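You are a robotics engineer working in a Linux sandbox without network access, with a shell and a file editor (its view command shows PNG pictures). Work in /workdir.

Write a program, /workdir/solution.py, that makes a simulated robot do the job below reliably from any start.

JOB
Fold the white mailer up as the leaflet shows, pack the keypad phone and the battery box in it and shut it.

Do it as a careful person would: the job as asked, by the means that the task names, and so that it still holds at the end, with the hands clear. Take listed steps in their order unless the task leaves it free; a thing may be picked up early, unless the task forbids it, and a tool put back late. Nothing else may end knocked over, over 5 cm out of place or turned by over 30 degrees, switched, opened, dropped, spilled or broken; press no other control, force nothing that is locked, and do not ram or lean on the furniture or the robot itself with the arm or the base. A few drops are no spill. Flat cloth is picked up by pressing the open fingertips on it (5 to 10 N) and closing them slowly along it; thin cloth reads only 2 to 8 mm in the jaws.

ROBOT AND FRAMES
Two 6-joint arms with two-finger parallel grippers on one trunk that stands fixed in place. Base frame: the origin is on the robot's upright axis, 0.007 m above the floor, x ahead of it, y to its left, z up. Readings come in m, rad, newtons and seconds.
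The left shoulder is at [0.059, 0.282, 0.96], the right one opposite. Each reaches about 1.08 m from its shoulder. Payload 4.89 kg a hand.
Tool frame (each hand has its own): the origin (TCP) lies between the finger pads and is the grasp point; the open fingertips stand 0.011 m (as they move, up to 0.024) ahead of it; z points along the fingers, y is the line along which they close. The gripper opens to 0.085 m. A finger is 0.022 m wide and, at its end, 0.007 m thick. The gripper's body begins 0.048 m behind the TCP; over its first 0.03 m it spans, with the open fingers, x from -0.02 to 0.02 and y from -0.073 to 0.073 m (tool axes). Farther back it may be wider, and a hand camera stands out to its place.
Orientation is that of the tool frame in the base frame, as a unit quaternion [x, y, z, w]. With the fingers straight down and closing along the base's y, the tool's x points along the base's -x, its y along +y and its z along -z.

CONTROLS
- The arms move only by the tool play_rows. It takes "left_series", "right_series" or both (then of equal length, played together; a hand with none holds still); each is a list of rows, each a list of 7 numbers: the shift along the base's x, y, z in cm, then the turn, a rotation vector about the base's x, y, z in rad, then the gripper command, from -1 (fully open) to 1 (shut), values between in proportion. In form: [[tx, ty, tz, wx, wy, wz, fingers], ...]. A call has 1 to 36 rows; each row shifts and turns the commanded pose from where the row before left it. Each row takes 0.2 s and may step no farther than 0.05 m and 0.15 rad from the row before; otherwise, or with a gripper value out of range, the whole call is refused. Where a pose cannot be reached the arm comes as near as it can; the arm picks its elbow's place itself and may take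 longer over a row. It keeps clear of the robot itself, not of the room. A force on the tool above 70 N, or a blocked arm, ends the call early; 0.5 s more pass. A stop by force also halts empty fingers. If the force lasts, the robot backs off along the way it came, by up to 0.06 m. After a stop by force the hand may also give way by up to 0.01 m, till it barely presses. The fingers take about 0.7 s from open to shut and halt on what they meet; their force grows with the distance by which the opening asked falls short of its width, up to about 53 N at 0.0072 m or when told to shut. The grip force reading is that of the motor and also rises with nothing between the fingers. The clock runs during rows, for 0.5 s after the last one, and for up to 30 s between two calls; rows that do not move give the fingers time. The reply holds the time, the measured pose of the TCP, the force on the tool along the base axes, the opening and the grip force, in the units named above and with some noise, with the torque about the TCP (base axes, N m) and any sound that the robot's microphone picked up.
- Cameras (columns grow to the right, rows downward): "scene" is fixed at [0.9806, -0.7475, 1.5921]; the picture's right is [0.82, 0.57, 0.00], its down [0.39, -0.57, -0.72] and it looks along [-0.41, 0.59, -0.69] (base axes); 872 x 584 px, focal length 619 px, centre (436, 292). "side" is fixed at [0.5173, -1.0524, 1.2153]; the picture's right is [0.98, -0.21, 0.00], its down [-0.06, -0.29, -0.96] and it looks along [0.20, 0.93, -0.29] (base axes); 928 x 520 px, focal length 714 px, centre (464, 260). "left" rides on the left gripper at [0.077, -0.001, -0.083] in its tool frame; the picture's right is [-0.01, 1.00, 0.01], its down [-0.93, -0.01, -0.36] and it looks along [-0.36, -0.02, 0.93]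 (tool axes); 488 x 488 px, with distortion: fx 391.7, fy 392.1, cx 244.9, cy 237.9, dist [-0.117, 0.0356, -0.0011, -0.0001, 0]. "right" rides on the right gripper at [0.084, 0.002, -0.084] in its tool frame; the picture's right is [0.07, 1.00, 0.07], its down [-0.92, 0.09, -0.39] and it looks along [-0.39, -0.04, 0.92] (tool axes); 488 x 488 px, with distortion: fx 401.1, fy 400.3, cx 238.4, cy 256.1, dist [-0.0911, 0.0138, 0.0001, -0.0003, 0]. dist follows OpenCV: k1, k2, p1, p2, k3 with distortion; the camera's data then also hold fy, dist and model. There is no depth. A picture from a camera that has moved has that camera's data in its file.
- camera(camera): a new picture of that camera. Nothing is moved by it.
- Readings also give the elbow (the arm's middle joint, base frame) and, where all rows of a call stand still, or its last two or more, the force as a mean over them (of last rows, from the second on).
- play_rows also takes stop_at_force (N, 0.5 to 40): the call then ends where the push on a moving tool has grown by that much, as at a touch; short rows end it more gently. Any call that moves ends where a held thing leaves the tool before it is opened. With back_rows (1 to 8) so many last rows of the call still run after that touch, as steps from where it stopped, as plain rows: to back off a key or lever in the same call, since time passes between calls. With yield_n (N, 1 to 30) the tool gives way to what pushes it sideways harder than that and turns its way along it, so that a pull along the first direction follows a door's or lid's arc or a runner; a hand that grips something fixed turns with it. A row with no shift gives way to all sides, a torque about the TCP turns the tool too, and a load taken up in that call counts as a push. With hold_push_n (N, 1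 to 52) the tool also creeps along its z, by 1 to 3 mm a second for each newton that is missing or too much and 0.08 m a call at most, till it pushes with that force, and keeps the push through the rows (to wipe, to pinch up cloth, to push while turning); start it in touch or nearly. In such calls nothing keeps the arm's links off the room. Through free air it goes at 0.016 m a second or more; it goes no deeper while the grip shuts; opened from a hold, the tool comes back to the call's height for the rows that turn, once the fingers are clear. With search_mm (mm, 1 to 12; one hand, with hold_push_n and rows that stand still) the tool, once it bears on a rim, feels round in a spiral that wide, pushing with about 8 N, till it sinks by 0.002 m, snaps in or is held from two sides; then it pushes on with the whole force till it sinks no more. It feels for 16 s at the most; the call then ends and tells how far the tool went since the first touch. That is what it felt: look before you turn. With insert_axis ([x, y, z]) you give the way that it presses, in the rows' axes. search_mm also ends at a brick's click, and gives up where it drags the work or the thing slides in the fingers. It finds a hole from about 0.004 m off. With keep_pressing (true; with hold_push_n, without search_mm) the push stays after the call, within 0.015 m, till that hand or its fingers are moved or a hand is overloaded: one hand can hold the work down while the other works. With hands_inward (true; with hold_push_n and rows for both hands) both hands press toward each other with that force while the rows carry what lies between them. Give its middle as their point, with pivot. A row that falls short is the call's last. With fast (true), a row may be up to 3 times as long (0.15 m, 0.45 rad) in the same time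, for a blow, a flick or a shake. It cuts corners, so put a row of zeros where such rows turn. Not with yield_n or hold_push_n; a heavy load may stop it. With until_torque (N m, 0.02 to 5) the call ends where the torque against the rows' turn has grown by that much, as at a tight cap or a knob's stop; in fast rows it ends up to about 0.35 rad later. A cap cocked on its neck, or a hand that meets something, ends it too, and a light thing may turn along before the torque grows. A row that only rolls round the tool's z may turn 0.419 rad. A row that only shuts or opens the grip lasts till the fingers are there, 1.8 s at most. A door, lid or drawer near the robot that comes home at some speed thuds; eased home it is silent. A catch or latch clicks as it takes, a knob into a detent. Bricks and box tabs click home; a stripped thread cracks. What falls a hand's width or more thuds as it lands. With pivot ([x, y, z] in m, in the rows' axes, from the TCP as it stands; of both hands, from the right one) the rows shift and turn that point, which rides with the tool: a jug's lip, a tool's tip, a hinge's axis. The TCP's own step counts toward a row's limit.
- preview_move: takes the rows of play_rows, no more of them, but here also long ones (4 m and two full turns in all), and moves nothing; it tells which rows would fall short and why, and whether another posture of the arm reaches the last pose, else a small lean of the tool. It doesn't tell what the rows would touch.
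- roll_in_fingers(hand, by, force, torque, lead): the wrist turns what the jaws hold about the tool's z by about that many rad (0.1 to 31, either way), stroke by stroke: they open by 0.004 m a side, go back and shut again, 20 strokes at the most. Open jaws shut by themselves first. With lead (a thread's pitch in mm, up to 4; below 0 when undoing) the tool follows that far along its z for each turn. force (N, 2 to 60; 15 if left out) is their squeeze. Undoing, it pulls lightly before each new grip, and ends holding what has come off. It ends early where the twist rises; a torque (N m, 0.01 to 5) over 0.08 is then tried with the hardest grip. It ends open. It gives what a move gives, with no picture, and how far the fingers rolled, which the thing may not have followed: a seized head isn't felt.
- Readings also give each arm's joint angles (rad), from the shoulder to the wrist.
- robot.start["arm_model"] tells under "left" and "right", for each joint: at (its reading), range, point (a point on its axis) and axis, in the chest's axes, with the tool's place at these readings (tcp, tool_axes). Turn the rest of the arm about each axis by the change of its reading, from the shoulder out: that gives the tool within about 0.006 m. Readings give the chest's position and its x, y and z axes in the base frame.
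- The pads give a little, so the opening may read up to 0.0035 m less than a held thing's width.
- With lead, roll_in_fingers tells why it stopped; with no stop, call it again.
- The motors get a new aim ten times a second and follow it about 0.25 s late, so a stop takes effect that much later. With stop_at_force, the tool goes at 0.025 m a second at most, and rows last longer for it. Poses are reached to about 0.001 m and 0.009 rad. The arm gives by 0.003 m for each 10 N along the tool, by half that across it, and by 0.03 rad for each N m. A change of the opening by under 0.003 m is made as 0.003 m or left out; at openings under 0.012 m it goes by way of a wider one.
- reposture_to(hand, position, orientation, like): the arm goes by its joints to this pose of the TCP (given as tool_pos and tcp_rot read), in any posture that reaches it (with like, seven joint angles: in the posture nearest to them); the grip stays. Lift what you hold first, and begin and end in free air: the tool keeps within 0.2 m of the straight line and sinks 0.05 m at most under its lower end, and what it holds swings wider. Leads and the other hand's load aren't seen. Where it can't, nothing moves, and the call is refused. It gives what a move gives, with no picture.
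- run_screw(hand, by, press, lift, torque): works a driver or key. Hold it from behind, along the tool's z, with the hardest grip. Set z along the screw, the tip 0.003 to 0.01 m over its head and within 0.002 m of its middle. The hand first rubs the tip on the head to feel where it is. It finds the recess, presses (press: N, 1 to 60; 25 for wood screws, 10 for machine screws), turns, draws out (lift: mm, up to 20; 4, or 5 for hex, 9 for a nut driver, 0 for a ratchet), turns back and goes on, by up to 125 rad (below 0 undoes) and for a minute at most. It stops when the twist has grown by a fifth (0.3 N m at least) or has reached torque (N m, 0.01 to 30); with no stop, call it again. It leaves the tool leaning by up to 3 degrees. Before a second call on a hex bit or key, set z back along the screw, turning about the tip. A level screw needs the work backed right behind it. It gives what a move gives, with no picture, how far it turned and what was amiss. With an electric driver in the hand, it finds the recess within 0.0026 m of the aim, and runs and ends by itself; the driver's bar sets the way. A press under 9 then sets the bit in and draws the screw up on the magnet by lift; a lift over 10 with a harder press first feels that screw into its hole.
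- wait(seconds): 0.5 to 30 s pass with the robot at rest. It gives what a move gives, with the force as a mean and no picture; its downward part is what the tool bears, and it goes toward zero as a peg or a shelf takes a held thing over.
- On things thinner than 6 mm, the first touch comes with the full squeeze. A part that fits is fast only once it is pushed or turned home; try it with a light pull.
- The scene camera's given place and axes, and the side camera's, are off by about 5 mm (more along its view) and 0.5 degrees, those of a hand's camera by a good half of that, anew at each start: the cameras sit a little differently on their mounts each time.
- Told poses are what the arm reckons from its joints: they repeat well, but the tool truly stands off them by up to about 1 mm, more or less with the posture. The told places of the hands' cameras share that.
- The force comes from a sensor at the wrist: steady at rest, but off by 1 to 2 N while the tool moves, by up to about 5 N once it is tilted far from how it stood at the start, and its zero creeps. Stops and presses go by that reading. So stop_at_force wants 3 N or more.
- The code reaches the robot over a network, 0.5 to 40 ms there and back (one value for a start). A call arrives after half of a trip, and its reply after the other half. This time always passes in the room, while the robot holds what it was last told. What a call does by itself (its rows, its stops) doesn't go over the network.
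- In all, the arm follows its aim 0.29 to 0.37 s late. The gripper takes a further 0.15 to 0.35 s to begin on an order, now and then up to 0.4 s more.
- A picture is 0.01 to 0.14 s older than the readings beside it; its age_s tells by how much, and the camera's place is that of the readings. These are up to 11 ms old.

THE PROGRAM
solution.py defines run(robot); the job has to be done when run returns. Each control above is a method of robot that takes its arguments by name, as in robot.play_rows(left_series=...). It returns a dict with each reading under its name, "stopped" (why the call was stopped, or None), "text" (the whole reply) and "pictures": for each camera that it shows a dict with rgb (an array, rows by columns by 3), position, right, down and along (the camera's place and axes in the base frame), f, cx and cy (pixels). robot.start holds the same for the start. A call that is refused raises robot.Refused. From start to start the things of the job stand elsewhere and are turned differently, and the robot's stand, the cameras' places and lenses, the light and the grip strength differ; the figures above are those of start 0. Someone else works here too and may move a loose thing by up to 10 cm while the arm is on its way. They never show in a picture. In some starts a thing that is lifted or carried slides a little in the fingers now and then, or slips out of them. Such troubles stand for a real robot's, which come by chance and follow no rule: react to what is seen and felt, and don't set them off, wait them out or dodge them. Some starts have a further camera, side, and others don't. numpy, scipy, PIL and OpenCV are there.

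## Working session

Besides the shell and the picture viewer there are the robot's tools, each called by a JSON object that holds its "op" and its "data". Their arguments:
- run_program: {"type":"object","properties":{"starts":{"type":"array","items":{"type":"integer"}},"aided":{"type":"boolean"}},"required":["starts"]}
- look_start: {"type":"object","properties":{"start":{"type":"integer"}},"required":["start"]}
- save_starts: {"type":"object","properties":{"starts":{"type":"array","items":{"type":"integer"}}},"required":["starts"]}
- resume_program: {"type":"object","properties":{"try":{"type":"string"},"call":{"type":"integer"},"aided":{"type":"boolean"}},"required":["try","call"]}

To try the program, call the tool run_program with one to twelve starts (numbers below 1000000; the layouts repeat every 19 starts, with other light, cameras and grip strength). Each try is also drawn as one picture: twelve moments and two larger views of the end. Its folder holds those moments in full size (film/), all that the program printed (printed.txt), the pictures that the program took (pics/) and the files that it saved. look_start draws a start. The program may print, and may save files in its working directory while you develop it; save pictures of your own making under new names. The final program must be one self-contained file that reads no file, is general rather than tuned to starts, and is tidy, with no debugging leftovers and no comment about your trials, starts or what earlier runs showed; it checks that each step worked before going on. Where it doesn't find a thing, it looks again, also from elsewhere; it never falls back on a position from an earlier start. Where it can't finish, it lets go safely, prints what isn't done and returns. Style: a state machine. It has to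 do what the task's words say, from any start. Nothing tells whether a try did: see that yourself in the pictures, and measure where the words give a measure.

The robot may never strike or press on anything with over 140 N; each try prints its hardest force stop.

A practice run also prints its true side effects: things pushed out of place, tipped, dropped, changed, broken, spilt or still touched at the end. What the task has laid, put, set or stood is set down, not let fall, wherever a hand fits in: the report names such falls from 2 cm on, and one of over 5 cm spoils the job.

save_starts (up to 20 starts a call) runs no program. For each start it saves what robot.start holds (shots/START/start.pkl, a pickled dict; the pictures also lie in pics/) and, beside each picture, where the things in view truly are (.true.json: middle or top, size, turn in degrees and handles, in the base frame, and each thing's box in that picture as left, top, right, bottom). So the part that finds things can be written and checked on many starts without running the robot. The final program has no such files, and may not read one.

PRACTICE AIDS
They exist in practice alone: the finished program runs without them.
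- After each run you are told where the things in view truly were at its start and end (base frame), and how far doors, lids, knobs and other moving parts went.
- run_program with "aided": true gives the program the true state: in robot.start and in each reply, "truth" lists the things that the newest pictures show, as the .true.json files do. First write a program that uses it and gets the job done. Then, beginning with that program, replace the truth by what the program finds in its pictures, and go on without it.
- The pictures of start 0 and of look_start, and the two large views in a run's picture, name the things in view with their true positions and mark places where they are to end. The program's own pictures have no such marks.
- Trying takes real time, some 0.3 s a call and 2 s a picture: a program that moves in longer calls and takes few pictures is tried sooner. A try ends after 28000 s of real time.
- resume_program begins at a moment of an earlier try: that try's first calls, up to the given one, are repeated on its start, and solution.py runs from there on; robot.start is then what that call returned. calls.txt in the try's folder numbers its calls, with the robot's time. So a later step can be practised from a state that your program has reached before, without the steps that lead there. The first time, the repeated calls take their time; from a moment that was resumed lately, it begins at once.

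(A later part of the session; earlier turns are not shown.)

{"op": "run_program", "data": {"starts": [148,149,150,151,152,153,154,155,156,157,158,159]}}

```text
start 148: the program ran to its end; ended at 820 s after 421 calls; force stops 0; side effects: none; picture: runs/090_start148/film.png
truly, at the start (base frame, m): white mailer middle [0.719, 0.017, 0.75], turned 120.0 degrees; keypad phone middle [0.768, -0.261, 0.757], turned 57.0 degrees; white mailer inside top [0.715, 0.015, 0.751], turned 120.0 degrees; battery box middle [0.491, 0.265, 0.757], turned -75.0 degrees; white mailer tuck flap middle [0.507, -0.104, 0.75], turned to -0.0 degrees (shut 90.0, open 0.0); white mailer left lid wing middle [0.626, -0.155, 0.75], turned to 0.0 degrees (shut 90.0, open 0.0); white mailer lid middle [0.575, -0.065, 0.75], turned to -0.0 degrees (shut 90.0, open 0.0); white mailer left back ear middle [0.704, -0.122, 0.75], turned to 0.0 degrees (shut 90.0, open 0.0); white mailer back wall middle [0.646, -0.024, 0.75], turned to -0.0 degrees (shut 90.0, open 0.0); white mailer right inner wall middle [0.625, 0.18, 0.75], turned to 0.0 degrees (shut 90.0, open 0.0); white mailer right lid wing middle [0.523, 0.025, 0.75], turned to 0.0 degrees (shut 90.0, open 0.0); white mailer right wall top middle [0.641, 0.152, 0.75], turned to 0.0 degrees (shut 90.0, open 0.0); white mailer right outer wall middle [0.658, 0.124, 0.75], turned to -0.0 degrees (shut 90.0, open 0.0); white mailer right front ear middle [0.734, 0.157, 0.75], turned to -0.0 degrees (shut 90.0, open 0.0); white mailer right back ear middle [0.591, 0.075, 0.75], turned to 0.0 degrees (shut 90.0, open 0.0); white mailer left outer wall middle [0.78, -0.09, 0.75], turned to -0.0 degrees (shut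 90.0, open 0.0)
truly, at the end (base frame, m): white mailer left wall top middle [0.6, 0.073, 0.809], turned to 92.3 degrees (shut 90.0, open 0.0); white mailer right wall top middle [0.593, -0.107, 0.809], turned to 91.7 degrees (shut 90.0, open 0.0); white mailer left outer wall middle [0.6, 0.076, 0.78], turned to 89.5 degrees (shut 90.0, open 0.0); white mailer right outer wall middle [0.592, -0.111, 0.78], turned to 89.5 degrees (shut 90.0, open 0.0); white mailer left lid wing middle [0.601, 0.063, 0.785], turned to 94.3 degrees (shut 90.0, open 0.0); white mailer right lid wing middle [0.594, -0.098, 0.785], turned to 93.5 degrees (shut 90.0, open 0.0); white mailer left inner wall middle [0.6, 0.069, 0.78], turned to 87.0 degrees (shut 90.0, open 0.0); white mailer right inner wall middle [0.593, -0.103, 0.78], turned to 87.6 degrees (shut 90.0, open 0.0); white mailer lid middle [0.597, -0.017, 0.807], turned to 91.5 degrees (shut 90.0, open 0.0); white mailer front wall middle [0.542, -0.015, 0.779], turned to 89.3 degrees (shut 90.0, open 0.0); white mailer tuck flap middle [0.545, -0.015, 0.778], turned to 88.1 degrees (shut 90.0, open 0.0); white mailer back wall middle [0.65, -0.019, 0.78], turned to 91.1 degrees (shut 90.0, open 0.0); leaflet middle [0.961, 0.157, 0.881], turned -57.0 degrees
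truly, parts that move: white mailer tuck flap turns from 90 (shut) to 0 (open) degrees: -0 at the start, -0.5 to 123.2 on the way, 88.1 at the end; white mailer left lid wing turns from 90 (shut) to 0 (open) degrees: 0 at the start, 0 to 162.6 on the way, 94.3 at the end; white mailer lid turns from 90 (shut) to 0 (open) degrees: -0 at the start, -44.4 to 91.5 on the way, 91.5 at the end; white mailer left back ear turns from 90 (shut) to 0 (open) degrees: 0 at the start, -19.4 to 161.6 on the way, 89.6 at the end; white mailer back wall turns from 90 (shut) to 0 (open) degrees: -0 at the start, -0 to 144.8 on the way, 91.1 at the end; white mailer right inner wall turns from 90 (shut) to 0 (open) degrees: 0 at the start, 0 to 119.9 on the way, 87.6 at the end; white mailer right lid wing turns from 90 (shut) to 0 (open) degrees: 0 at the start, 0 to 162.1 on the way, 93.5 at the end; white mailer right wall top turns from 90 (shut) to 0 (open) degrees: 0 at the start, 0 to 93.1 on the way, 91.7 at the end
pack: the battery box has been moved
The mailer is folded, packed and shut.

start 149: the program ran to its end; ended at 784 s after 386 calls; force stops 0; side effects: none; picture: runs/090_start149/film.png
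truly, at the start (base frame, m): white mailer middle [0.648, 0.277, 0.751], turned -80.0 degrees; keypad phone middle [0.948, 0.108, 0.758], turned -10.0 degrees; white mailer inside top [0.652, 0.278, 0.753], turned -80.0 degrees; battery box middle [0.376, 0.281, 0.759], turned 179.0 degrees; white mailer left inner wall middle [0.614, 0.462, 0.751], turned to 0.0 degrees (shut 90.0, open 0.0); white mailer left wall top middle [0.619, 0.431, 0.751], turned to 0.0 degrees (shut 90.0, open 0.0); white mailer left outer wall middle [0.625, 0.398, 0.751], turned to -0.0 degrees (shut 90.0, open 0.0); white mailer left front ear middle [0.546, 0.374, 0.751], turned to -0.0 degrees (shut 90.0, open 0.0); white mailer left back ear middle [0.708, 0.404, 0.751], turned to 0.0 degrees (shut 90.0, open 0.0); white mailer front wall middle [0.566, 0.262, 0.751], turned to 0.0 degrees (shut 90.0, open 0.0); white mailer right inner wall middle [0.682, 0.092, 0.751], turned to 0.0 degrees (shut 90.0, open 0.0); white mailer left lid wing middle [0.792, 0.409, 0.751], turned to 0.0 degrees (shut 90.0, open 0.0); white mailer right front ear middle [0.587, 0.151, 0.751], turned to -0.0 degrees (shut 90.0, open 0.0); white mailer back wall middle [0.73, 0.293, 0.751], turned to -0.0 degrees (shut 90.0, open 0.0); leaflet middle [0.869, 0.527, 0.883], turned -33.0 degrees; white mailer right wall top middle [0.676, 0.124, 0.751], turned to 0.0 degrees (shut 90.0, open 0.0)
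truly, at the end (base frame, m): white mailer right wall top middle [0.613, 0.112, 0.811], turned to 87.1 degrees (shut 90.0, open 0.0); white mailer left wall top middle [0.647, 0.289, 0.81], turned to 93.5 degrees (shut 90.0, open 0.0); white mailer right outer wall middle [0.613, 0.109, 0.781], turned to 89.5 degrees (shut 90.0, open 0.0); white mailer left outer wall middle [0.648, 0.293, 0.781], turned to 89.6 degrees (shut 90.0, open 0.0); white mailer right lid wing middle [0.616, 0.121, 0.787], turned to 93.7 degrees (shut 90.0, open 0.0); white mailer left lid wing middle [0.647, 0.28, 0.787], turned to 93.4 degrees (shut 90.0, open 0.0); white mailer right inner wall middle [0.614, 0.116, 0.782], turned to 92.2 degrees (shut 90.0, open 0.0); white mailer left inner wall middle [0.647, 0.286, 0.781], turned to 85.8 degrees (shut 90.0, open 0.0); white mailer lid middle [0.631, 0.201, 0.808], turned to 91.4 degrees (shut 90.0, open 0.0); leaflet middle [0.87, 0.531, 0.883], turned -32.0 degrees; white mailer front wall middle [0.577, 0.211, 0.781], turned to 89.3 degrees (shut 90.0, open 0.0); white mailer tuck flap middle [0.58, 0.21, 0.78], turned to 88.1 degrees (shut 90.0, open 0.0); white mailer back wall middle [0.683, 0.191, 0.781], turned to 91.1 degrees (shut 90.0, open 0.0); light switch rocker middle [0.725, 0.786, 1.203], turned to 7.0 degrees (shut -7.0, open 7.0)
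truly, parts that move: white mailer left inner wall turns from 90 (shut) to 0 (open) degrees: 0 at the start, 0 to 109.7 on the way, 85.8 at the end; white mailer left wall top turns from 90 (shut) to 0 (open) degrees: 0 at the start, 0 to 99.2 on the way, 93.5 at the end; white mailer left outer wall turns from 90 (shut) to 0 (open) degrees: -0 at the start, -0.1 to 90.4 on the way, 89.6 at the end; white mailer left front ear turns from 90 (shut) to 0 (open) degrees: -0 at the start, -22.3 to 161.7 on the way, 89.5 at the end; white mailer left back ear turns from 90 (shut) to 0 (open) degrees: 0 at the start, -17.9 to 158.9 on the way, 89.5 at the end; white mailer front wall turns from 90 (shut) to 0 (open) degrees: 0 at the start, 0 to 144.4 on the way, 89.3 at the end; white mailer right inner wall turns from 90 (shut) to 0 (open) degrees: 0 at the start, 0 to 116.3 on the way, 92.2 at the end; white mailer left lid wing turns from 90 (shut) to 0 (open) degrees: 0 at the start, 0 to 162.4 on the way, 93.4 at the end
The mailer is folded, packed and shut.

start 150: the program ran to its end; ended at 774 s after 388 calls; force stops 0; side effects: none; picture: runs/090_start150/film.png
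truly, at the start (base frame, m): white mailer middle [0.739, -0.286, 0.746], turned 96.0 degrees; keypad phone middle [0.468, 0.098, 0.752], turned -28.0 degrees; white mailer inside top [0.735, -0.286, 0.747], turned 96.0 degrees; battery box middle [0.852, -0.528, 0.753], turned -44.0 degrees; white mailer tuck flap middle [0.497, -0.311, 0.746], turned to -0.0 degrees (shut 90.0, open 0.0); white mailer right inner wall middle [0.72, -0.098, 0.746], turned to 0.0 degrees (shut 90.0, open 0.0); white mailer right lid wing middle [0.564, -0.2, 0.746], turned to 0.0 degrees (shut 90.0, open 0.0); white mailer right back ear middle [0.646, -0.181, 0.746], turned to 0.0 degrees (shut 90.0, open 0.0); white mailer left lid wing middle [0.585, -0.406, 0.746], turned to 0.0 degrees (shut 90.0, open 0.0); white mailer right wall top middle [0.723, -0.131, 0.746], turned to 0.0 degrees (shut 90.0, open 0.0); white mailer right outer wall middle [0.727, -0.163, 0.746], turned to -0.0 degrees (shut 90.0, open 0.0); white mailer lid middle [0.575, -0.303, 0.746], turned to -0.0 degrees (shut 90.0, open 0.0); white mailer left back ear middle [0.669, -0.407, 0.746], turned to 0.0 degrees (shut 90.0, open 0.0); white mailer back wall middle [0.656, -0.294, 0.746], turned to -0.0 degrees (shut 90.0, open 0.0); white mailer right front ear middle [0.809, -0.164, 0.746], turned to -0.0 degrees (shut 90.0, open 0.0); leaflet middle [0.928, 0.074, 0.877], turned -50.0 degrees
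truly, at the end (base frame, m): white mailer left wall top middle [0.596, -0.079, 0.805], turned to 90.5 degrees (shut 90.0, open 0.0); white mailer right wall top middle [0.634, -0.255, 0.805], turned to 89.6 degrees (shut 90.0, open 0.0); white mailer left outer wall middle [0.595, -0.075, 0.775], turned to 89.5 degrees (shut 90.0, open 0.0); white mailer left lid wing middle [0.599, -0.088, 0.781], turned to 94.9 degrees (shut 90.0, open 0.0); white mailer right outer wall middle [0.634, -0.258, 0.775], turned to 89.5 degrees (shut 90.0, open 0.0); white mailer right lid wing middle [0.633, -0.246, 0.781], turned to 93.2 degrees (shut 90.0, open 0.0); white mailer left inner wall middle [0.597, -0.082, 0.776], turned to 88.8 degrees (shut 90.0, open 0.0); white mailer right inner wall middle [0.633, -0.251, 0.776], turned to 89.7 degrees (shut 90.0, open 0.0); white mailer lid middle [0.615, -0.167, 0.802], turned to 91.5 degrees (shut 90.0, open 0.0); white mailer front wall middle [0.562, -0.178, 0.775], turned to 89.3 degrees (shut 90.0, open 0.0); white mailer tuck flap middle [0.565, -0.178, 0.774], turned to 88.1 degrees (shut 90.0, open 0.0); white mailer back wall middle [0.667, -0.156, 0.775], turned to 91.1 degrees (shut 90.0, open 0.0); leaflet middle [0.928, 0.074, 0.877], turned -50.0 degrees
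truly, parts that move: white mailer tuck flap turns from 90 (shut) to 0 (open) degrees: -0 at the start, -0.9 to 121.6 on the way, 88.1 at the end; white mailer right inner wall turns from 90 (shut) to 0 (open) degrees: 0 at the start, 0 to 118.1 on the way, 89.7 at the end; white mailer right lid wing turns from 90 (shut) to 0 (open) degrees: 0 at the start, 0 to 161.2 on the way, 93.2 at the end; white mailer right back ear turns from 90 (shut) to 0 (open) degrees: 0 at the start, -17.5 to 157.9 on the way, 89.5 at the end; white mailer left lid wing turns from 90 (shut) to 0 (open) degrees: 0 at the start, 0 to 164.1 on the way, 94.9 at the end; white mailer right wall top turns from 90 (shut) to 0 (open) degrees: 0 at the start, 0 to 90.9 on the way, 89.6 at the end; white mailer right outer wall turns from 90 (shut) to 0 (open) degrees: -0 at the start, -0 to 90.5 on the way, 89.5 at the end; white mailer lid turns from 90 (shut) to 0 (open) degrees: -0 at the start, -43.3 to 91.5 on the way, 91.5 at the end
The mailer is folded, packed and shut.

start 151: the program ran to its end; ended at 760 s after 390 calls; force stops 0; side effects: none; picture: runs/090_start151/film.png
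truly, at the start (base frame, m): white mailer middle [0.678, -0.005, 0.734], turned -23.0 degrees; keypad phone middle [0.375, 0.291, 0.74], turned -64.0 degrees; white mailer inside top [0.68, -0.001, 0.736], turned -23.0 degrees; battery box middle [0.762, -0.203, 0.742], turned 90.0 degrees; white mailer left lid wing middle [0.646, 0.188, 0.734], turned to 0.0 degrees (shut 90.0, open 0.0); white mailer left back ear middle [0.605, 0.115, 0.734], turned to 0.0 degrees (shut 90.0, open 0.0); white mailer left front ear middle [0.542, -0.037, 0.734], turned to -0.0 degrees (shut 90.0, open 0.0); white mailer front wall middle [0.646, -0.082, 0.734], turned to 0.0 degrees (shut 90.0, open 0.0); white mailer left inner wall middle [0.505, 0.067, 0.734], turned to 0.0 degrees (shut 90.0, open 0.0); white mailer left wall top middle [0.534, 0.055, 0.734], turned to 0.0 degrees (shut 90.0, open 0.0); white mailer left outer wall middle [0.565, 0.042, 0.734], turned to -0.0 degrees (shut 90.0, open 0.0); white mailer lid middle [0.742, 0.148, 0.734], turned to -0.0 degrees (shut 90.0, open 0.0); white mailer tuck flap middle [0.772, 0.22, 0.734], turned to -0.0 degrees (shut 90.0, open 0.0); white mailer right front ear middle [0.752, -0.124, 0.734], turned to -0.0 degrees (shut 90.0, open 0.0); white mailer back wall middle [0.71, 0.072, 0.734], turned to -0.0 degrees (shut 90.0, open 0.0); white mailer right outer wall middle [0.792, -0.052, 0.734], turned to -0.0 degrees (shut 90.0, open 0.0)
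truly, at the end (base frame, m): white mailer right wall top middle [0.612, -0.009, 0.794], turned to 88.4 degrees (shut 90.0, open 0.0); white mailer left wall top middle [0.638, 0.169, 0.793], turned to 93.5 degrees (shut 90.0, open 0.0); white mailer left outer wall middle [0.638, 0.173, 0.764], turned to 89.6 degrees (shut 90.0, open 0.0); white mailer right outer wall middle [0.611, -0.012, 0.764], turned to 89.5 degrees (shut 90.0, open 0.0); white mailer left lid wing middle [0.637, 0.16, 0.77], turned to 93.6 degrees (shut 90.0, open 0.0); white mailer right lid wing middle [0.614, 0.0, 0.77], turned to 93.1 degrees (shut 90.0, open 0.0); white mailer right inner wall middle [0.612, -0.005, 0.765], turned to 90.9 degrees (shut 90.0, open 0.0); white mailer left inner wall middle [0.637, 0.166, 0.764], turned to 85.8 degrees (shut 90.0, open 0.0); white mailer lid middle [0.625, 0.08, 0.791], turned to 91.5 degrees (shut 90.0, open 0.0); white mailer front wall middle [0.571, 0.088, 0.764], turned to 89.4 degrees (shut 90.0, open 0.0); white mailer tuck flap middle [0.574, 0.087, 0.763], turned to 88.1 degrees (shut 90.0, open 0.0); white mailer back wall middle [0.678, 0.072, 0.764], turned to 91.0 degrees (shut 90.0, open 0.0); light switch rocker middle [0.851, 0.603, 1.186], turned to 7.0 degrees (shut -7.0, open 7.0); leaflet middle [0.982, 0.232, 0.866], turned -57.0 degrees
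truly, parts that move: white mailer left lid wing turns from 90 (shut) to 0 (open) degrees: 0 at the start, 0 to 162.6 on the way, 93.6 at the end; white mailer left back ear turns from 90 (shut) to 0 (open) degrees: 0 at the start, -16.4 to 160.3 on the way, 89.5 at the end; white mailer left front ear turns from 90 (shut) to 0 (open) degrees: -0 at the start, -23.5 to 161.6 on the way, 89.5 at the end; white mailer front wall turns from 90 (shut) to 0 (open) degrees: 0 at the start, 0 to 144.8 on the way, 89.4 at the end; white mailer left inner wall turns from 90 (shut) to 0 (open) degrees: 0 at the start, 0 to 108.2 on the way, 85.8 at the end; white mailer left wall top turns from 90 (shut) to 0 (open) degrees: 0 at the start, 0 to 98.1 on the way, 93.5 at the end; white mailer left outer wall turns from 90 (shut) to 0 (open) degrees: -0 at the start, -0.1 to 90.5 on the way, 89.6 at the end; white mailer lid turns from 90 (shut) to 0 (open) degrees: -0 at the start, -43.5 to 91.5 on the way, 91.5 at the end
The mailer is folded, packed and shut.

start 152: the program ran to its end; ended at 838 s after 430 calls; force stops 0; side effects: none; picture: runs/090_start152/film.png
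truly, at the start (base frame, m): white mailer middle [0.677, 0.086, 0.734], turned -141.0 degrees; keypad phone middle [0.943, -0.157, 0.741], turned -34.0 degrees; white mailer inside top [0.68, 0.083, 0.736], turned -141.0 degrees; battery box middle [0.655, 0.3, 0.742], turned 172.0 degrees; white mailer left front ear middle [0.714, 0.222, 0.734], turned to -0.0 degrees (shut 90.0, open 0.0); white mailer front wall middle [0.625, 0.151, 0.734], turned to 0.0 degrees (shut 90.0, open 0.0); white mailer left inner wall middle [0.823, 0.205, 0.734], turned to 0.0 degrees (shut 90.0, open 0.0); white mailer left wall top middle [0.798, 0.185, 0.734], turned to 0.0 degrees (shut 90.0, open 0.0); white mailer left outer wall middle [0.773, 0.164, 0.734], turned to -0.0 degrees (shut 90.0, open 0.0); white mailer right back ear middle [0.641, -0.049, 0.734], turned to 0.0 degrees (shut 90.0, open 0.0); white mailer right lid wing middle [0.702, -0.108, 0.734], turned to 0.0 degrees (shut 90.0, open 0.0); white mailer right inner wall middle [0.531, -0.032, 0.734], turned to -0.0 degrees (shut 90.0, open 0.0); white mailer right wall top middle [0.557, -0.012, 0.734], turned to -0.0 degrees (shut 90.0, open 0.0); light switch rocker middle [0.899, 0.57, 1.185], turned to 7.0 degrees (shut -7.0, open 7.0); white mailer right outer wall middle [0.582, 0.009, 0.734], turned to -0.0 degrees (shut 90.0, open 0.0); white mailer lid middle [0.782, -0.042, 0.734], turned to -0.0 degrees (shut 90.0, open 0.0)
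truly, at the end (base frame, m): white mailer right wall top middle [0.613, -0.005, 0.793], turned to 90.4 degrees (shut 90.0, open 0.0); white mailer left wall top middle [0.634, 0.174, 0.793], turned to 92.1 degrees (shut 90.0, open 0.0); white mailer right outer wall middle [0.612, -0.008, 0.764], turned to 89.5 degrees (shut 90.0, open 0.0); white mailer right lid wing middle [0.615, 0.004, 0.769], turned to 93.0 degrees (shut 90.0, open 0.0); white mailer left outer wall middle [0.634, 0.178, 0.764], turned to 89.5 degrees (shut 90.0, open 0.0); white mailer left lid wing middle [0.634, 0.164, 0.769], turned to 94.6 degrees (shut 90.0, open 0.0); white mailer right inner wall middle [0.613, -0.001, 0.764], turned to 88.9 degrees (shut 90.0, open 0.0); white mailer left inner wall middle [0.633, 0.171, 0.764], turned to 87.2 degrees (shut 90.0, open 0.0); white mailer lid middle [0.624, 0.085, 0.791], turned to 91.5 degrees (shut 90.0, open 0.0); white mailer front wall middle [0.569, 0.091, 0.763], turned to 89.3 degrees (shut 90.0, open 0.0); white mailer tuck flap middle [0.572, 0.091, 0.762], turned to 88.1 degrees (shut 90.0, open 0.0); white mailer back wall middle [0.676, 0.079, 0.764], turned to 91.1 degrees (shut 90.0, open 0.0); light switch rocker middle [0.899, 0.57, 1.185], turned to 7.0 degrees (shut -7.0, open 7.0)
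truly, parts that move: white mailer left front ear turns from 90 (shut) to 0 (open) degrees: -0 at the start, -24.6 to 161.4 on the way, 89.7 at the end; white mailer front wall turns from 90 (shut) to 0 (open) degrees: 0 at the start, 0 to 145.2 on the way, 89.3 at the end; white mailer left inner wall turns from 90 (shut) to 0 (open) degrees: 0 at the start, 0 to 106.1 on the way, 87.2 at the end; white mailer left wall top turns from 90 (shut) to 0 (open) degrees: 0 at the start, 0 to 98.3 on the way, 92.1 at the end; white mailer left outer wall turns from 90 (shut) to 0 (open) degrees: -0 at the start, -0.1 to 90.5 on the way, 89.5 at the end; white mailer right back ear turns from 90 (shut) to 0 (open) degrees: 0 at the start, -18.7 to 158.9 on the way, 89.5 at the end; white mailer right lid wing turns from 90 (shut) to 0 (open) degrees: 0 at the start, 0 to 160.8 on the way, 93 at the end; white mailer right inner wall turns from 90 (shut) to 0 (open) degrees: -0 at the start, -0 to 115.5 on the way, 88.9 at the end
The mailer is folded, packed and shut.

start 153: the program ran to its end; ended at 811 s after 411 calls; force stops 0; side effects: none; picture: runs/090_start153/film.png
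truly, at the start (base frame, m): white mailer middle [0.698, -0.191, 0.751], turned -1.0 degrees; keypad phone middle [0.451, 0.052, 0.758], turned -159.0 degrees; white mailer inside top [0.698, -0.187, 0.753], turned -1.0 degrees; battery box middle [0.806, -0.473, 0.758], turned 88.0 degrees; white mailer left front ear middle [0.583, -0.271, 0.751], turned to -0.0 degrees (shut 90.0, open 0.0); white mailer left lid wing middle [0.596, -0.023, 0.751], turned to 0.0 degrees (shut 90.0, open 0.0); white mailer tuck flap middle [0.701, 0.053, 0.751], turned to -0.0 degrees (shut 90.0, open 0.0); white mailer front wall middle [0.697, -0.274, 0.751], turned to 0.0 degrees (shut 90.0, open 0.0); white mailer lid middle [0.7, -0.025, 0.751], turned to -0.0 degrees (shut 90.0, open 0.0); white mailer left wall top middle [0.542, -0.189, 0.751], turned to 0.0 degrees (shut 90.0, open 0.0); white mailer left back ear middle [0.585, -0.107, 0.751], turned to 0.0 degrees (shut 90.0, open 0.0); white mailer left outer wall middle [0.575, -0.189, 0.751], turned to -0.0 degrees (shut 90.0, open 0.0); white mailer left inner wall middle [0.509, -0.188, 0.751], turned to 0.0 degrees (shut 90.0, open 0.0); white mailer back wall middle [0.699, -0.107, 0.751], turned to -0.0 degrees (shut 90.0, open 0.0); white mailer right front ear middle [0.81, -0.274, 0.751], turned to -0.0 degrees (shut 90.0, open 0.0); white mailer right lid wing middle [0.803, -0.026, 0.751], turned to 0.0 degrees (shut 90.0, open 0.0)
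truly, at the end (base frame, m): white mailer left wall top middle [0.627, -0.003, 0.81], turned to 91.6 degrees (shut 90.0, open 0.0); white mailer right wall top middle [0.623, -0.183, 0.81], turned to 89.6 degrees (shut 90.0, open 0.0); white mailer left outer wall middle [0.627, 0.0, 0.781], turned to 89.5 degrees (shut 90.0, open 0.0); white mailer right outer wall middle [0.623, -0.187, 0.781], turned to 89.5 degrees (shut 90.0, open 0.0); white mailer left lid wing middle [0.628, -0.013, 0.786], turned to 94.0 degrees (shut 90.0, open 0.0); white mailer right lid wing middle [0.624, -0.174, 0.786], turned to 93.6 degrees (shut 90.0, open 0.0); white mailer left inner wall middle [0.627, -0.007, 0.781], turned to 87.7 degrees (shut 90.0, open 0.0); white mailer right inner wall middle [0.623, -0.18, 0.781], turned to 89.7 degrees (shut 90.0, open 0.0); white mailer lid middle [0.625, -0.093, 0.808], turned to 91.5 degrees (shut 90.0, open 0.0); white mailer front wall middle [0.571, -0.092, 0.78], turned to 89.3 degrees (shut 90.0, open 0.0); white mailer tuck flap middle [0.574, -0.092, 0.779], turned to 88.1 degrees (shut 90.0, open 0.0); white mailer back wall middle [0.678, -0.094, 0.781], turned to 91.1 degrees (shut 90.0, open 0.0); light switch rocker middle [0.91, 0.353, 1.202], turned to 7.0 degrees (shut -7.0, open 7.0)
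truly, parts that move: white mailer left front ear turns from 90 (shut) to 0 (open) degrees: -0 at the start, -19 to 162.4 on the way, 89.5 at the end; white mailer left lid wing turns from 90 (shut) to 0 (open) degrees: 0 at the start, 0 to 162.6 on the way, 94 at the end; white mailer tuck flap turns from 90 (shut) to 0 (open) degrees: -0 at the start, -0.7 to 117.5 on the way, 88.1 at the end; white mailer front wall turns from 90 (shut) to 0 (open) degrees: 0 at the start, 0 to 143.2 on the way, 89.3 at the end; white mailer lid turns from 90 (shut) to 0 (open) degrees: -0 at the start, -43.2 to 91.5 on the way, 91.5 at the end; white mailer left wall top turns from 90 (shut) to 0 (open) degrees: 0 at the start, 0 to 98.2 on the way, 91.6 at the end; white mailer left back ear turns from 90 (shut) to 0 (open) degrees: 0 at the start, -20 to 157.9 on the way, 89.5 at the end; white mailer left outer wall turns from 90 (shut) to 0 (open) degrees: -0 at the start, -0.1 to 90.5 on the way, 89.5 at the end
The mailer is folded, packed and shut.

start 154: the program ran to its end; ended at 746 s after 376 calls; force stops 0; side effects: none; picture: runs/090_start154/film.png
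truly, at the start (base frame, m): white mailer middle [0.732, -0.029, 0.739], turned -105.0 degrees; keypad phone middle [0.637, 0.305, 0.746], turned -95.0 degrees; white mailer inside top [0.736, -0.03, 0.741], turned -105.0 degrees; battery box middle [0.839, -0.286, 0.746], turned 155.0 degrees; leaflet middle [0.959, 0.251, 0.87], turned -56.0 degrees; white mailer left inner wall middle [0.78, 0.153, 0.739], turned to 0.0 degrees (shut 90.0, open 0.0); white mailer left wall top middle [0.772, 0.121, 0.739], turned to 0.0 degrees (shut 90.0, open 0.0); white mailer right inner wall middle [0.685, -0.211, 0.739], turned to 0.0 degrees (shut 90.0, open 0.0); white mailer right wall top middle [0.693, -0.18, 0.739], turned to 0.0 degrees (shut 90.0, open 0.0); white mailer left front ear middle [0.682, 0.101, 0.739], turned to -0.0 degrees (shut 90.0, open 0.0); white mailer right outer wall middle [0.701, -0.148, 0.739], turned to -0.0 degrees (shut 90.0, open 0.0); white mailer left outer wall middle [0.764, 0.09, 0.739], turned to -0.0 degrees (shut 90.0, open 0.0); white mailer right front ear middle [0.624, -0.118, 0.739], turned to -0.0 degrees (shut 90.0, open 0.0); white mailer right back ear middle [0.783, -0.16, 0.739], turned to 0.0 degrees (shut 90.0, open 0.0); light switch rocker middle [0.964, 0.485, 1.191], turned to 7.0 degrees (shut -7.0, open 7.0); white mailer left back ear middle [0.841, 0.06, 0.739], turned to 0.0 degrees (shut 90.0, open 0.0)
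truly, at the end (base frame, m): white mailer middle [0.636, 0.029, 0.739], turned -98.0 degrees; white mailer left wall top middle [0.649, 0.119, 0.798], turned to 93.3 degrees (shut 90.0, open 0.0); white mailer right wall top middle [0.623, -0.06, 0.798], turned to 92.7 degrees (shut 90.0, open 0.0); white mailer left front ear middle [0.619, 0.123, 0.768], turned to 89.5 degrees (shut 90.0, open 0.0); white mailer left outer wall middle [0.649, 0.122, 0.769], turned to 89.5 degrees (shut 90.0, open 0.0); white mailer left lid wing middle [0.648, 0.109, 0.774], turned to 94.6 degrees (shut 90.0, open 0.0); white mailer right outer wall middle [0.622, -0.063, 0.769], turned to 89.5 degrees (shut 90.0, open 0.0); white mailer right lid wing middle [0.625, -0.05, 0.774], turned to 93.6 degrees (shut 90.0, open 0.0); white mailer left inner wall middle [0.648, 0.115, 0.769], turned to 86.0 degrees (shut 90.0, open 0.0); white mailer right inner wall middle [0.624, -0.056, 0.769], turned to 86.6 degrees (shut 90.0, open 0.0); white mailer lid middle [0.636, 0.029, 0.796], turned to 91.5 degrees (shut 90.0, open 0.0); white mailer front wall middle [0.582, 0.037, 0.769], turned to 89.3 degrees (shut 90.0, open 0.0); white mailer tuck flap middle [0.585, 0.037, 0.768], turned to 88.1 degrees (shut 90.0, open 0.0); white mailer back wall middle [0.689, 0.022, 0.769], turned to 91.1 degrees (shut 90.0, open 0.0); leaflet middle [0.959, 0.251, 0.87], turned -56.0 degrees; light switch rocker middle [0.964, 0.485, 1.191], turned to 7.0 degrees (shut -7.0, open 7.0)
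truly, parts that move: white mailer left inner wall turns from 90 (shut) to 0 (open) degrees: 0 at the start, 0 to 100.2 on the way, 86 at the end; white mailer left wall top turns from 90 (shut) to 0 (open) degrees: 0 at the start, 0 to 98.1 on the way, 93.3 at the end; white mailer right inner wall turns from 90 (shut) to 0 (open) degrees: 0 at the start, 0 to 117 on the way, 86.6 at the end; white mailer right wall top turns from 90 (shut) to 0 (open) degrees: 0 at the start, 0 to 94 on the way, 92.7 at the end; white mailer left front ear turns from 90 (shut) to 0 (open) degrees: -0 at the start, -24.9 to 163.1 on the way, 89.5 at the end; white mailer right outer wall turns from 90 (shut) to 0 (open) degrees: -0 at the start, -0 to 90.5 on the way, 89.5 at the end; white mailer left outer wall turns from 90 (shut) to 0 (open) degrees: -0 at the start, -0.1 to 90.5 on the way, 89.5 at the end; white mailer right front ear turns from 90 (shut) to 0 (open) degrees: -0 at the start, -24.9 to 160.7 on the way, 89.5 at the end
The mailer is folded, packed and shut.

start 155: the program ran to its end; ended at 986 s after 495 calls; force stops 0; side effects: none; picture: runs/090_start155/film.png
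truly, at the start (base frame, m): white mailer middle [0.553, -0.416, 0.745], turned 114.0 degrees; keypad phone middle [0.547, -0.746, 0.752], turned -49.0 degrees; white mailer inside top [0.55, -0.418, 0.747], turned 114.0 degrees; battery box middle [0.386, -0.04, 0.753], turned -178.0 degrees; white mailer right inner wall middle [0.478, -0.244, 0.745], turned to 0.0 degrees (shut 90.0, open 0.0); white mailer right wall top middle [0.491, -0.273, 0.745], turned to 0.0 degrees (shut 90.0, open 0.0); white mailer right outer wall middle [0.504, -0.303, 0.745], turned to -0.0 degrees (shut 90.0, open 0.0); white mailer right front ear middle [0.583, -0.279, 0.745], turned to -0.0 degrees (shut 90.0, open 0.0); white mailer left lid wing middle [0.443, -0.577, 0.745], turned to 0.0 degrees (shut 90.0, open 0.0); white mailer right back ear middle [0.432, -0.345, 0.745], turned to 0.0 degrees (shut 90.0, open 0.0); white mailer tuck flap middle [0.33, -0.514, 0.745], turned to -0.0 degrees (shut 90.0, open 0.0); white mailer lid middle [0.402, -0.482, 0.745], turned to -0.0 degrees (shut 90.0, open 0.0); white mailer right lid wing middle [0.36, -0.388, 0.745], turned to 0.0 degrees (shut 90.0, open 0.0); white mailer left back ear middle [0.523, -0.553, 0.745], turned to 0.0 degrees (shut 90.0, open 0.0); case lid middle [0.522, -1.007, 0.762], turned -83.0 degrees; white mailer front wall middle [0.629, -0.383, 0.745], turned to 0.0 degrees (shut 90.0, open 0.0)
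truly, at the end (base frame, m): white mailer right wall top middle [0.554, -0.135, 0.804], turned to 93.2 degrees (shut 90.0, open 0.0); white mailer left wall top middle [0.49, 0.034, 0.804], turned to 90.3 degrees (shut 90.0, open 0.0); white mailer right outer wall middle [0.555, -0.138, 0.775], turned to 89.5 degrees (shut 90.0, open 0.0); white mailer left front ear middle [0.461, 0.023, 0.774], turned to 89.5 degrees (shut 90.0, open 0.0); white mailer left outer wall middle [0.488, 0.037, 0.775], turned to 89.5 degrees (shut 90.0, open 0.0); white mailer right lid wing middle [0.551, -0.126, 0.78], turned to 93.3 degrees (shut 90.0, open 0.0); white mailer left lid wing middle [0.494, 0.025, 0.78], turned to 94.0 degrees (shut 90.0, open 0.0); white mailer right inner wall middle [0.552, -0.131, 0.775], turned to 86.1 degrees (shut 90.0, open 0.0); white mailer left inner wall middle [0.491, 0.03, 0.775], turned to 89.1 degrees (shut 90.0, open 0.0); white mailer lid middle [0.522, -0.05, 0.802], turned to 91.5 degrees (shut 90.0, open 0.0); white mailer front wall middle [0.471, -0.07, 0.774], turned to 89.3 degrees (shut 90.0, open 0.0); white mailer tuck flap middle [0.474, -0.069, 0.773], turned to 88.1 degrees (shut 90.0, open 0.0); white mailer back wall middle [0.572, -0.031, 0.775], turned to 91.1 degrees (shut 90.0, open 0.0); leaflet middle [0.86, -0.317, 0.876], turned -83.0 degrees
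truly, parts that move: white mailer right inner wall turns from 90 (shut) to 0 (open) degrees: 0 at the start, 0 to 108 on the way, 86.1 at the end; white mailer right wall top turns from 90 (shut) to 0 (open) degrees: 0 at the start, 0 to 98.9 on the way, 93.2 at the end; white mailer right outer wall turns from 90 (shut) to 0 (open) degrees: -0 at the start, -0.1 to 90.5 on the way, 89.5 at the end; white mailer right front ear turns from 90 (shut) to 0 (open) degrees: -0 at the start, -23.6 to 163.3 on the way, 89.5 at the end; white mailer left lid wing turns from 90 (shut) to 0 (open) degrees: 0 at the start, 0 to 162.6 on the way, 94 at the end; white mailer right back ear turns from 90 (shut) to 0 (open) degrees: 0 at the start, -17.7 to 158.2 on the way, 89.5 at the end; white mailer tuck flap turns from 90 (shut) to 0 (open) degrees: -0 at the start, -0.4 to 120.9 on the way, 88.1 at the end; white mailer lid turns from 90 (shut) to 0 (open) degrees: -0 at the start, -43.1 to 91.5 on the way, 91.5 at the end
The mailer is folded, packed and shut.

start 156: the program ran to its end; ended at 774 s after 390 calls; force stops 0; side effects: none; picture: runs/090_start156/film.png
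truly, at the start (base frame, m): white mailer middle [0.637, 0.159, 0.737], turned -18.0 degrees; keypad phone middle [0.981, 0.038, 0.744], turned -55.0 degrees; white mailer inside top [0.639, 0.163, 0.739], turned -18.0 degrees; battery box middle [0.431, 0.506, 0.744], turned 133.0 degrees; white mailer front wall middle [0.612, 0.08, 0.737], turned to 0.0 degrees (shut 90.0, open 0.0); white mailer left front ear middle [0.504, 0.115, 0.737], turned to -0.0 degrees (shut 90.0, open 0.0); white mailer right front ear middle [0.721, 0.046, 0.737], turned to -0.0 degrees (shut 90.0, open 0.0); white mailer left lid wing middle [0.589, 0.349, 0.737], turned to 0.0 degrees (shut 90.0, open 0.0); white mailer left back ear middle [0.554, 0.272, 0.737], turned to 0.0 degrees (shut 90.0, open 0.0); white mailer left inner wall middle [0.458, 0.216, 0.737], turned to 0.0 degrees (shut 90.0, open 0.0); white mailer left outer wall middle [0.52, 0.196, 0.737], turned to -0.0 degrees (shut 90.0, open 0.0); white mailer left wall top middle [0.489, 0.206, 0.737], turned to 0.0 degrees (shut 90.0, open 0.0); white mailer right outer wall middle [0.755, 0.122, 0.737], turned to -0.0 degrees (shut 90.0, open 0.0); white mailer lid middle [0.688, 0.317, 0.737], turned to -0.0 degrees (shut 90.0, open 0.0); white mailer back wall middle [0.663, 0.239, 0.737], turned to -0.0 degrees (shut 90.0, open 0.0); white mailer tuck flap middle [0.711, 0.391, 0.737], turned to -0.0 degrees (shut 90.0, open 0.0)
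truly, at the end (base frame, m): white mailer middle [0.62, 0.161, 0.737], turned -99.0 degrees; white mailer right wall top middle [0.606, 0.072, 0.796], turned to 89.3 degrees (shut 90.0, open 0.0); white mailer left wall top middle [0.635, 0.25, 0.796], turned to 92.1 degrees (shut 90.0, open 0.0); white mailer right front ear middle [0.575, 0.077, 0.766], turned to 89.5 degrees (shut 90.0, open 0.0); white mailer right outer wall middle [0.605, 0.069, 0.767], turned to 89.5 degrees (shut 90.0, open 0.0); white mailer left outer wall middle [0.636, 0.253, 0.767], turned to 89.5 degrees (shut 90.0, open 0.0); white mailer left lid wing middle [0.634, 0.241, 0.772], turned to 93.1 degrees (shut 90.0, open 0.0); white mailer right lid wing middle [0.608, 0.081, 0.772], turned to 94.1 degrees (shut 90.0, open 0.0); white mailer right inner wall middle [0.606, 0.076, 0.767], turned to 90.0 degrees (shut 90.0, open 0.0); white mailer left inner wall middle [0.634, 0.246, 0.767], turned to 87.2 degrees (shut 90.0, open 0.0); white mailer lid middle [0.621, 0.161, 0.794], turned to 91.4 degrees (shut 90.0, open 0.0); white mailer front wall middle [0.567, 0.17, 0.766], turned to 89.3 degrees (shut 90.0, open 0.0); white mailer tuck flap middle [0.57, 0.169, 0.765], turned to 88.1 degrees (shut 90.0, open 0.0); white mailer back wall middle [0.673, 0.152, 0.767], turned to 91.1 degrees (shut 90.0, open 0.0); leaflet middle [0.915, 0.456, 0.868], turned -33.0 degrees
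truly, parts that move: white mailer front wall turns from 90 (shut) to 0 (open) degrees: 0 at the start, 0 to 144.4 on the way, 89.3 at the end; white mailer left front ear turns from 90 (shut) to 0 (open) degrees: -0 at the start, -22.4 to 161.1 on the way, 89.5 at the end; white mailer right front ear turns from 90 (shut) to 0 (open) degrees: -0 at the start, -22.4 to 163.1 on the way, 89.5 at the end; white mailer left lid wing turns from 90 (shut) to 0 (open) degrees: 0 at the start, 0 to 160.9 on the way, 93.1 at the end; white mailer left back ear turns from 90 (shut) to 0 (open) degrees: 0 at the start, -18.1 to 159.3 on the way, 89.5 at the end; white mailer left inner wall turns from 90 (shut) to 0 (open) degrees: 0 at the start, 0 to 100.9 on the way, 87.2 at the end; white mailer left outer wall turns from 90 (shut) to 0 (open) degrees: -0 at the start, -0.1 to 90.5 on the way, 89.5 at the end; white mailer left wall top turns from 90 (shut) to 0 (open) degrees: 0 at the start, 0 to 99.1 on the way, 92.1 at the end
The mailer is folded, packed and shut.

start 157: the program ran to its end; ended at 987 s after 484 calls; force stops 0; side effects: none; picture: runs/090_start157/film.png
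truly, at the start (base frame, m): white mailer middle [0.593, -0.541, 0.732], turned 132.0 degrees; keypad phone middle [0.706, -0.107, 0.739], turned 97.0 degrees; white mailer inside top [0.59, -0.544, 0.733], turned 132.0 degrees; battery box middle [0.815, -0.754, 0.74], turned 47.0 degrees; white mailer tuck flap middle [0.413, -0.705, 0.732], turned to -0.0 degrees (shut 90.0, open 0.0); white mailer lid middle [0.471, -0.652, 0.732], turned to -0.0 degrees (shut 90.0, open 0.0); white mailer right lid wing middle [0.401, -0.576, 0.732], turned to 0.0 degrees (shut 90.0, open 0.0); white mailer left lid wing middle [0.54, -0.729, 0.732], turned to 0.0 degrees (shut 90.0, open 0.0); white mailer right inner wall middle [0.466, -0.402, 0.732], turned to 0.0 degrees (shut 90.0, open 0.0); white mailer back wall middle [0.531, -0.597, 0.732], turned to -0.0 degrees (shut 90.0, open 0.0); white mailer right back ear middle [0.456, -0.512, 0.732], turned to 0.0 degrees (shut 90.0, open 0.0); white mailer right front ear middle [0.577, -0.402, 0.732], turned to -0.0 degrees (shut 90.0, open 0.0); white mailer right wall top middle [0.488, -0.426, 0.732], turned to 0.0 degrees (shut 90.0, open 0.0); white mailer left back ear middle [0.609, -0.68, 0.732], turned to 0.0 degrees (shut 90.0, open 0.0); white mailer right outer wall middle [0.51, -0.45, 0.732], turned to -0.0 degrees (shut 90.0, open 0.0)
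truly, at the end (base frame, m): white mailer right wall top middle [0.61, -0.248, 0.791], turned to 93.3 degrees (shut 90.0, open 0.0); white mailer left wall top middle [0.578, -0.071, 0.791], turned to 89.9 degrees (shut 90.0, open 0.0); white mailer right outer wall middle [0.611, -0.252, 0.762], turned to 89.6 degrees (shut 90.0, open 0.0); white mailer right lid wing middle [0.61, -0.239, 0.767], turned to 93.0 degrees (shut 90.0, open 0.0); white mailer left outer wall middle [0.577, -0.068, 0.762], turned to 89.5 degrees (shut 90.0, open 0.0); white mailer left lid wing middle [0.58, -0.08, 0.767], turned to 93.7 degrees (shut 90.0, open 0.0); white mailer right inner wall middle [0.61, -0.245, 0.762], turned to 86.0 degrees (shut 90.0, open 0.0); white mailer left inner wall middle [0.578, -0.075, 0.762], turned to 89.4 degrees (shut 90.0, open 0.0); white mailer lid middle [0.594, -0.159, 0.789], turned to 91.5 degrees (shut 90.0, open 0.0); white mailer front wall middle [0.541, -0.169, 0.761], turned to 89.3 degrees (shut 90.0, open 0.0); white mailer tuck flap middle [0.543, -0.169, 0.76], turned to 88.1 degrees (shut 90.0, open 0.0); white mailer back wall middle [0.647, -0.15, 0.762], turned to 91.0 degrees (shut 90.0, open 0.0); leaflet middle [0.981, -0.4, 0.863], turned -74.0 degrees
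truly, parts that move: white mailer tuck flap turns from 90 (shut) to 0 (open) degrees: -0 at the start, -0.3 to 121.4 on the way, 88.1 at the end; white mailer lid turns from 90 (shut) to 0 (open) degrees: -0 at the start, -43.3 to 91.5 on the way, 91.5 at the end; white mailer right lid wing turns from 90 (shut) to 0 (open) degrees: 0 at the start, 0 to 160.6 on the way, 93 at the end; white mailer left lid wing turns from 90 (shut) to 0 (open) degrees: 0 at the start, 0 to 162.5 on the way, 93.7 at the end; white mailer right inner wall turns from 90 (shut) to 0 (open) degrees: 0 at the start, 0 to 101.6 on the way, 86 at the end; white mailer back wall turns from 90 (shut) to 0 (open) degrees: -0 at the start, -0 to 144.4 on the way, 91 at the end; white mailer right back ear turns from 90 (shut) to 0 (open) degrees: 0 at the start, -18.4 to 159.5 on the way, 89.5 at the end; white mailer right front ear turns from 90 (shut) to 0 (open) degrees: -0 at the start, -23.1 to 162.4 on the way, 89.5 at the end
pack: the battery box has been moved
The mailer is folded, packed and shut.

start 158: the program ran to its end; ended at 758 s after 381 calls; force stops 0; side effects: none; picture: runs/090_start158/film.png
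truly, at the start (base frame, m): white mailer middle [0.551, 0.033, 0.735], turned -110.0 degrees; keypad phone middle [0.63, 0.306, 0.741], turned 33.0 degrees; white mailer inside top [0.555, 0.032, 0.736], turned -110.0 degrees; battery box middle [0.631, -0.318, 0.743], turned -145.0 degrees; white mailer left inner wall middle [0.614, 0.211, 0.735], turned to 0.0 degrees (shut 90.0, open 0.0); white mailer left wall top middle [0.603, 0.18, 0.735], turned to 0.0 degrees (shut 90.0, open 0.0); white mailer left outer wall middle [0.592, 0.149, 0.735], turned to -0.0 degrees (shut 90.0, open 0.0); white mailer left back ear middle [0.666, 0.113, 0.735], turned to 0.0 degrees (shut 90.0, open 0.0); white mailer right lid wing middle [0.673, -0.12, 0.735], turned to 0.0 degrees (shut 90.0, open 0.0); white mailer left front ear middle [0.512, 0.168, 0.735], turned to -0.0 degrees (shut 90.0, open 0.0); white mailer left lid wing middle [0.742, 0.076, 0.735], turned to 0.0 degrees (shut 90.0, open 0.0); white mailer right back ear middle [0.59, -0.101, 0.735], turned to 0.0 degrees (shut 90.0, open 0.0); white mailer back wall middle [0.63, 0.005, 0.735], turned to -0.0 degrees (shut 90.0, open 0.0); white mailer right inner wall middle [0.488, -0.144, 0.735], turned to 0.0 degrees (shut 90.0, open 0.0); white mailer right wall top middle [0.499, -0.113, 0.735], turned to 0.0 degrees (shut 90.0, open 0.0); white mailer lid middle [0.707, -0.022, 0.735], turned to -0.0 degrees (shut 90.0, open 0.0)
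truly, at the end (base frame, m): white mailer left wall top middle [0.558, 0.08, 0.794], turned to 92.9 degrees (shut 90.0, open 0.0); white mailer right wall top middle [0.519, -0.097, 0.794], turned to 93.6 degrees (shut 90.0, open 0.0); white mailer left front ear middle [0.528, 0.086, 0.763], turned to 89.5 degrees (shut 90.0, open 0.0); white mailer left outer wall middle [0.558, 0.083, 0.765], turned to 89.5 degrees (shut 90.0, open 0.0); white mailer right outer wall middle [0.519, -0.1, 0.765], turned to 89.6 degrees (shut 90.0, open 0.0); white mailer right lid wing middle [0.522, -0.088, 0.77], turned to 93.1 degrees (shut 90.0, open 0.0); white mailer left lid wing middle [0.556, 0.07, 0.77], turned to 94.3 degrees (shut 90.0, open 0.0); white mailer left inner wall middle [0.557, 0.076, 0.765], turned to 86.4 degrees (shut 90.0, open 0.0); white mailer right inner wall middle [0.52, -0.093, 0.764], turned to 85.7 degrees (shut 90.0, open 0.0); white mailer lid middle [0.539, -0.009, 0.792], turned to 91.5 degrees (shut 90.0, open 0.0); white mailer front wall middle [0.485, 0.003, 0.764], turned to 89.3 degrees (shut 90.0, open 0.0); white mailer tuck flap middle [0.488, 0.002, 0.763], turned to 88.1 degrees (shut 90.0, open 0.0); white mailer back wall middle [0.591, -0.02, 0.765], turned to 91.1 degrees (shut 90.0, open 0.0)
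truly, parts that move: white mailer left inner wall turns from 90 (shut) to 0 (open) degrees: 0 at the start, 0 to 119.2 on the way, 86.4 at the end; white mailer left wall top turns from 90 (shut) to 0 (open) degrees: 0 at the start, 0 to 94.2 on the way, 92.9 at the end; white mailer left outer wall turns from 90 (shut) to 0 (open) degrees: -0 at the start, -0 to 90.5 on the way, 89.5 at the end; white mailer left back ear turns from 90 (shut) to 0 (open) degrees: 0 at the start, -15.5 to 161.2 on the way, 89.5 at the end; white mailer right lid wing turns from 90 (shut) to 0 (open) degrees: 0 at the start, 0 to 160.9 on the way, 93.1 at the end; white mailer left front ear turns from 90 (shut) to 0 (open) degrees: -0 at the start, -23.7 to 160.1 on the way, 89.5 at the end; white mailer left lid wing turns from 90 (shut) to 0 (open) degrees: 0 at the start, 0 to 163.8 on the way, 94.3 at the end; white mailer right back ear turns from 90 (shut) to 0 (open) degrees: 0 at the start, -15.5 to 158.9 on the way, 89.5 at the end
The mailer is folded, packed and shut.

start 159: the program ran to its end; ended at 901 s after 465 calls; force stops 0; side effects: none; picture: runs/090_start159/film.png
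truly, at the start (base frame, m): white mailer middle [0.731, -0.131, 0.75], turned 14.0 degrees; keypad phone middle [0.525, 0.102, 0.757], turned 46.0 degrees; white mailer inside top [0.73, -0.127, 0.752], turned 14.0 degrees; battery box middle [1.02, -0.339, 0.758], turned -15.0 degrees; white mailer left front ear middle [0.641, -0.239, 0.75], turned to -0.0 degrees (shut 90.0, open 0.0); white mailer left inner wall middle [0.549, -0.177, 0.75], turned to -0.0 degrees (shut 90.0, open 0.0); white mailer tuck flap middle [0.672, 0.105, 0.75], turned to -0.0 degrees (shut 90.0, open 0.0); white mailer left lid wing middle [0.59, 0.005, 0.75], turned to 0.0 degrees (shut 90.0, open 0.0); white mailer left wall top middle [0.58, -0.169, 0.75], turned to -0.0 degrees (shut 90.0, open 0.0); white mailer left outer wall middle [0.612, -0.161, 0.75], turned to -0.0 degrees (shut 90.0, open 0.0); white mailer lid middle [0.691, 0.029, 0.75], turned to -0.0 degrees (shut 90.0, open 0.0); white mailer left back ear middle [0.601, -0.079, 0.75], turned to 0.0 degrees (shut 90.0, open 0.0); white mailer front wall middle [0.751, -0.212, 0.75], turned to 0.0 degrees (shut 90.0, open 0.0); white mailer back wall middle [0.711, -0.05, 0.75], turned to -0.0 degrees (shut 90.0, open 0.0); white mailer right lid wing middle [0.791, 0.055, 0.75], turned to 0.0 degrees (shut 90.0, open 0.0)
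truly, at the end (base frame, m): white mailer middle [0.619, 0.029, 0.75], turned -90.0 degrees; white mailer right wall top middle [0.619, -0.061, 0.809], turned to 90.3 degrees (shut 90.0, open 0.0); white mailer left wall top middle [0.62, 0.119, 0.809], turned to 93.2 degrees (shut 90.0, open 0.0); white mailer left front ear middle [0.589, 0.119, 0.778], turned to 89.5 degrees (shut 90.0, open 0.0); white mailer right outer wall middle [0.618, -0.065, 0.78], turned to 89.5 degrees (shut 90.0, open 0.0); white mailer left outer wall middle [0.62, 0.122, 0.78], turned to 89.5 degrees (shut 90.0, open 0.0); white mailer right lid wing middle [0.62, -0.052, 0.785], turned to 94.3 degrees (shut 90.0, open 0.0); white mailer left lid wing middle [0.621, 0.109, 0.785], turned to 93.7 degrees (shut 90.0, open 0.0); white mailer right inner wall middle [0.619, -0.058, 0.78], turned to 89.0 degrees (shut 90.0, open 0.0); white mailer left inner wall middle [0.62, 0.115, 0.78], turned to 86.1 degrees (shut 90.0, open 0.0); white mailer lid middle [0.62, 0.029, 0.807], turned to 91.5 degrees (shut 90.0, open 0.0); white mailer front wall middle [0.565, 0.029, 0.779], turned to 89.3 degrees (shut 90.0, open 0.0); white mailer tuck flap middle [0.568, 0.029, 0.778], turned to 88.1 degrees (shut 90.0, open 0.0); white mailer back wall middle [0.673, 0.028, 0.78], turned to 91.0 degrees (shut 90.0, open 0.0)
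truly, parts that move: white mailer left front ear turns from 90 (shut) to 0 (open) degrees: -0 at the start, -23.9 to 161.4 on the way, 89.5 at the end; white mailer left inner wall turns from 90 (shut) to 0 (open) degrees: -0 at the start, -0 to 100.5 on the way, 86.1 at the end; white mailer tuck flap turns from 90 (shut) to 0 (open) degrees: -0 at the start, -0.5 to 121.6 on the way, 88.1 at the end; white mailer left lid wing turns from 90 (shut) to 0 (open) degrees: 0 at the start, 0 to 163 on the way, 93.7 at the end; white mailer left wall top turns from 90 (shut) to 0 (open) degrees: -0 at the start, -0 to 99.1 on the way, 93.2 at the end; white mailer left outer wall turns from 90 (shut) to 0 (open) degrees: -0 at the start, -0.1 to 90.5 on the way, 89.5 at the end; white mailer lid turns from 90 (shut) to 0 (open) degrees: -0 at the start, -44.3 to 91.5 on the way, 91.5 at the end; white mailer left back ear turns from 90 (shut) to 0 (open) degrees: 0 at the start, -18.1 to 159.8 on the way, 89.5 at the end
The mailer is folded, packed and shut.
```

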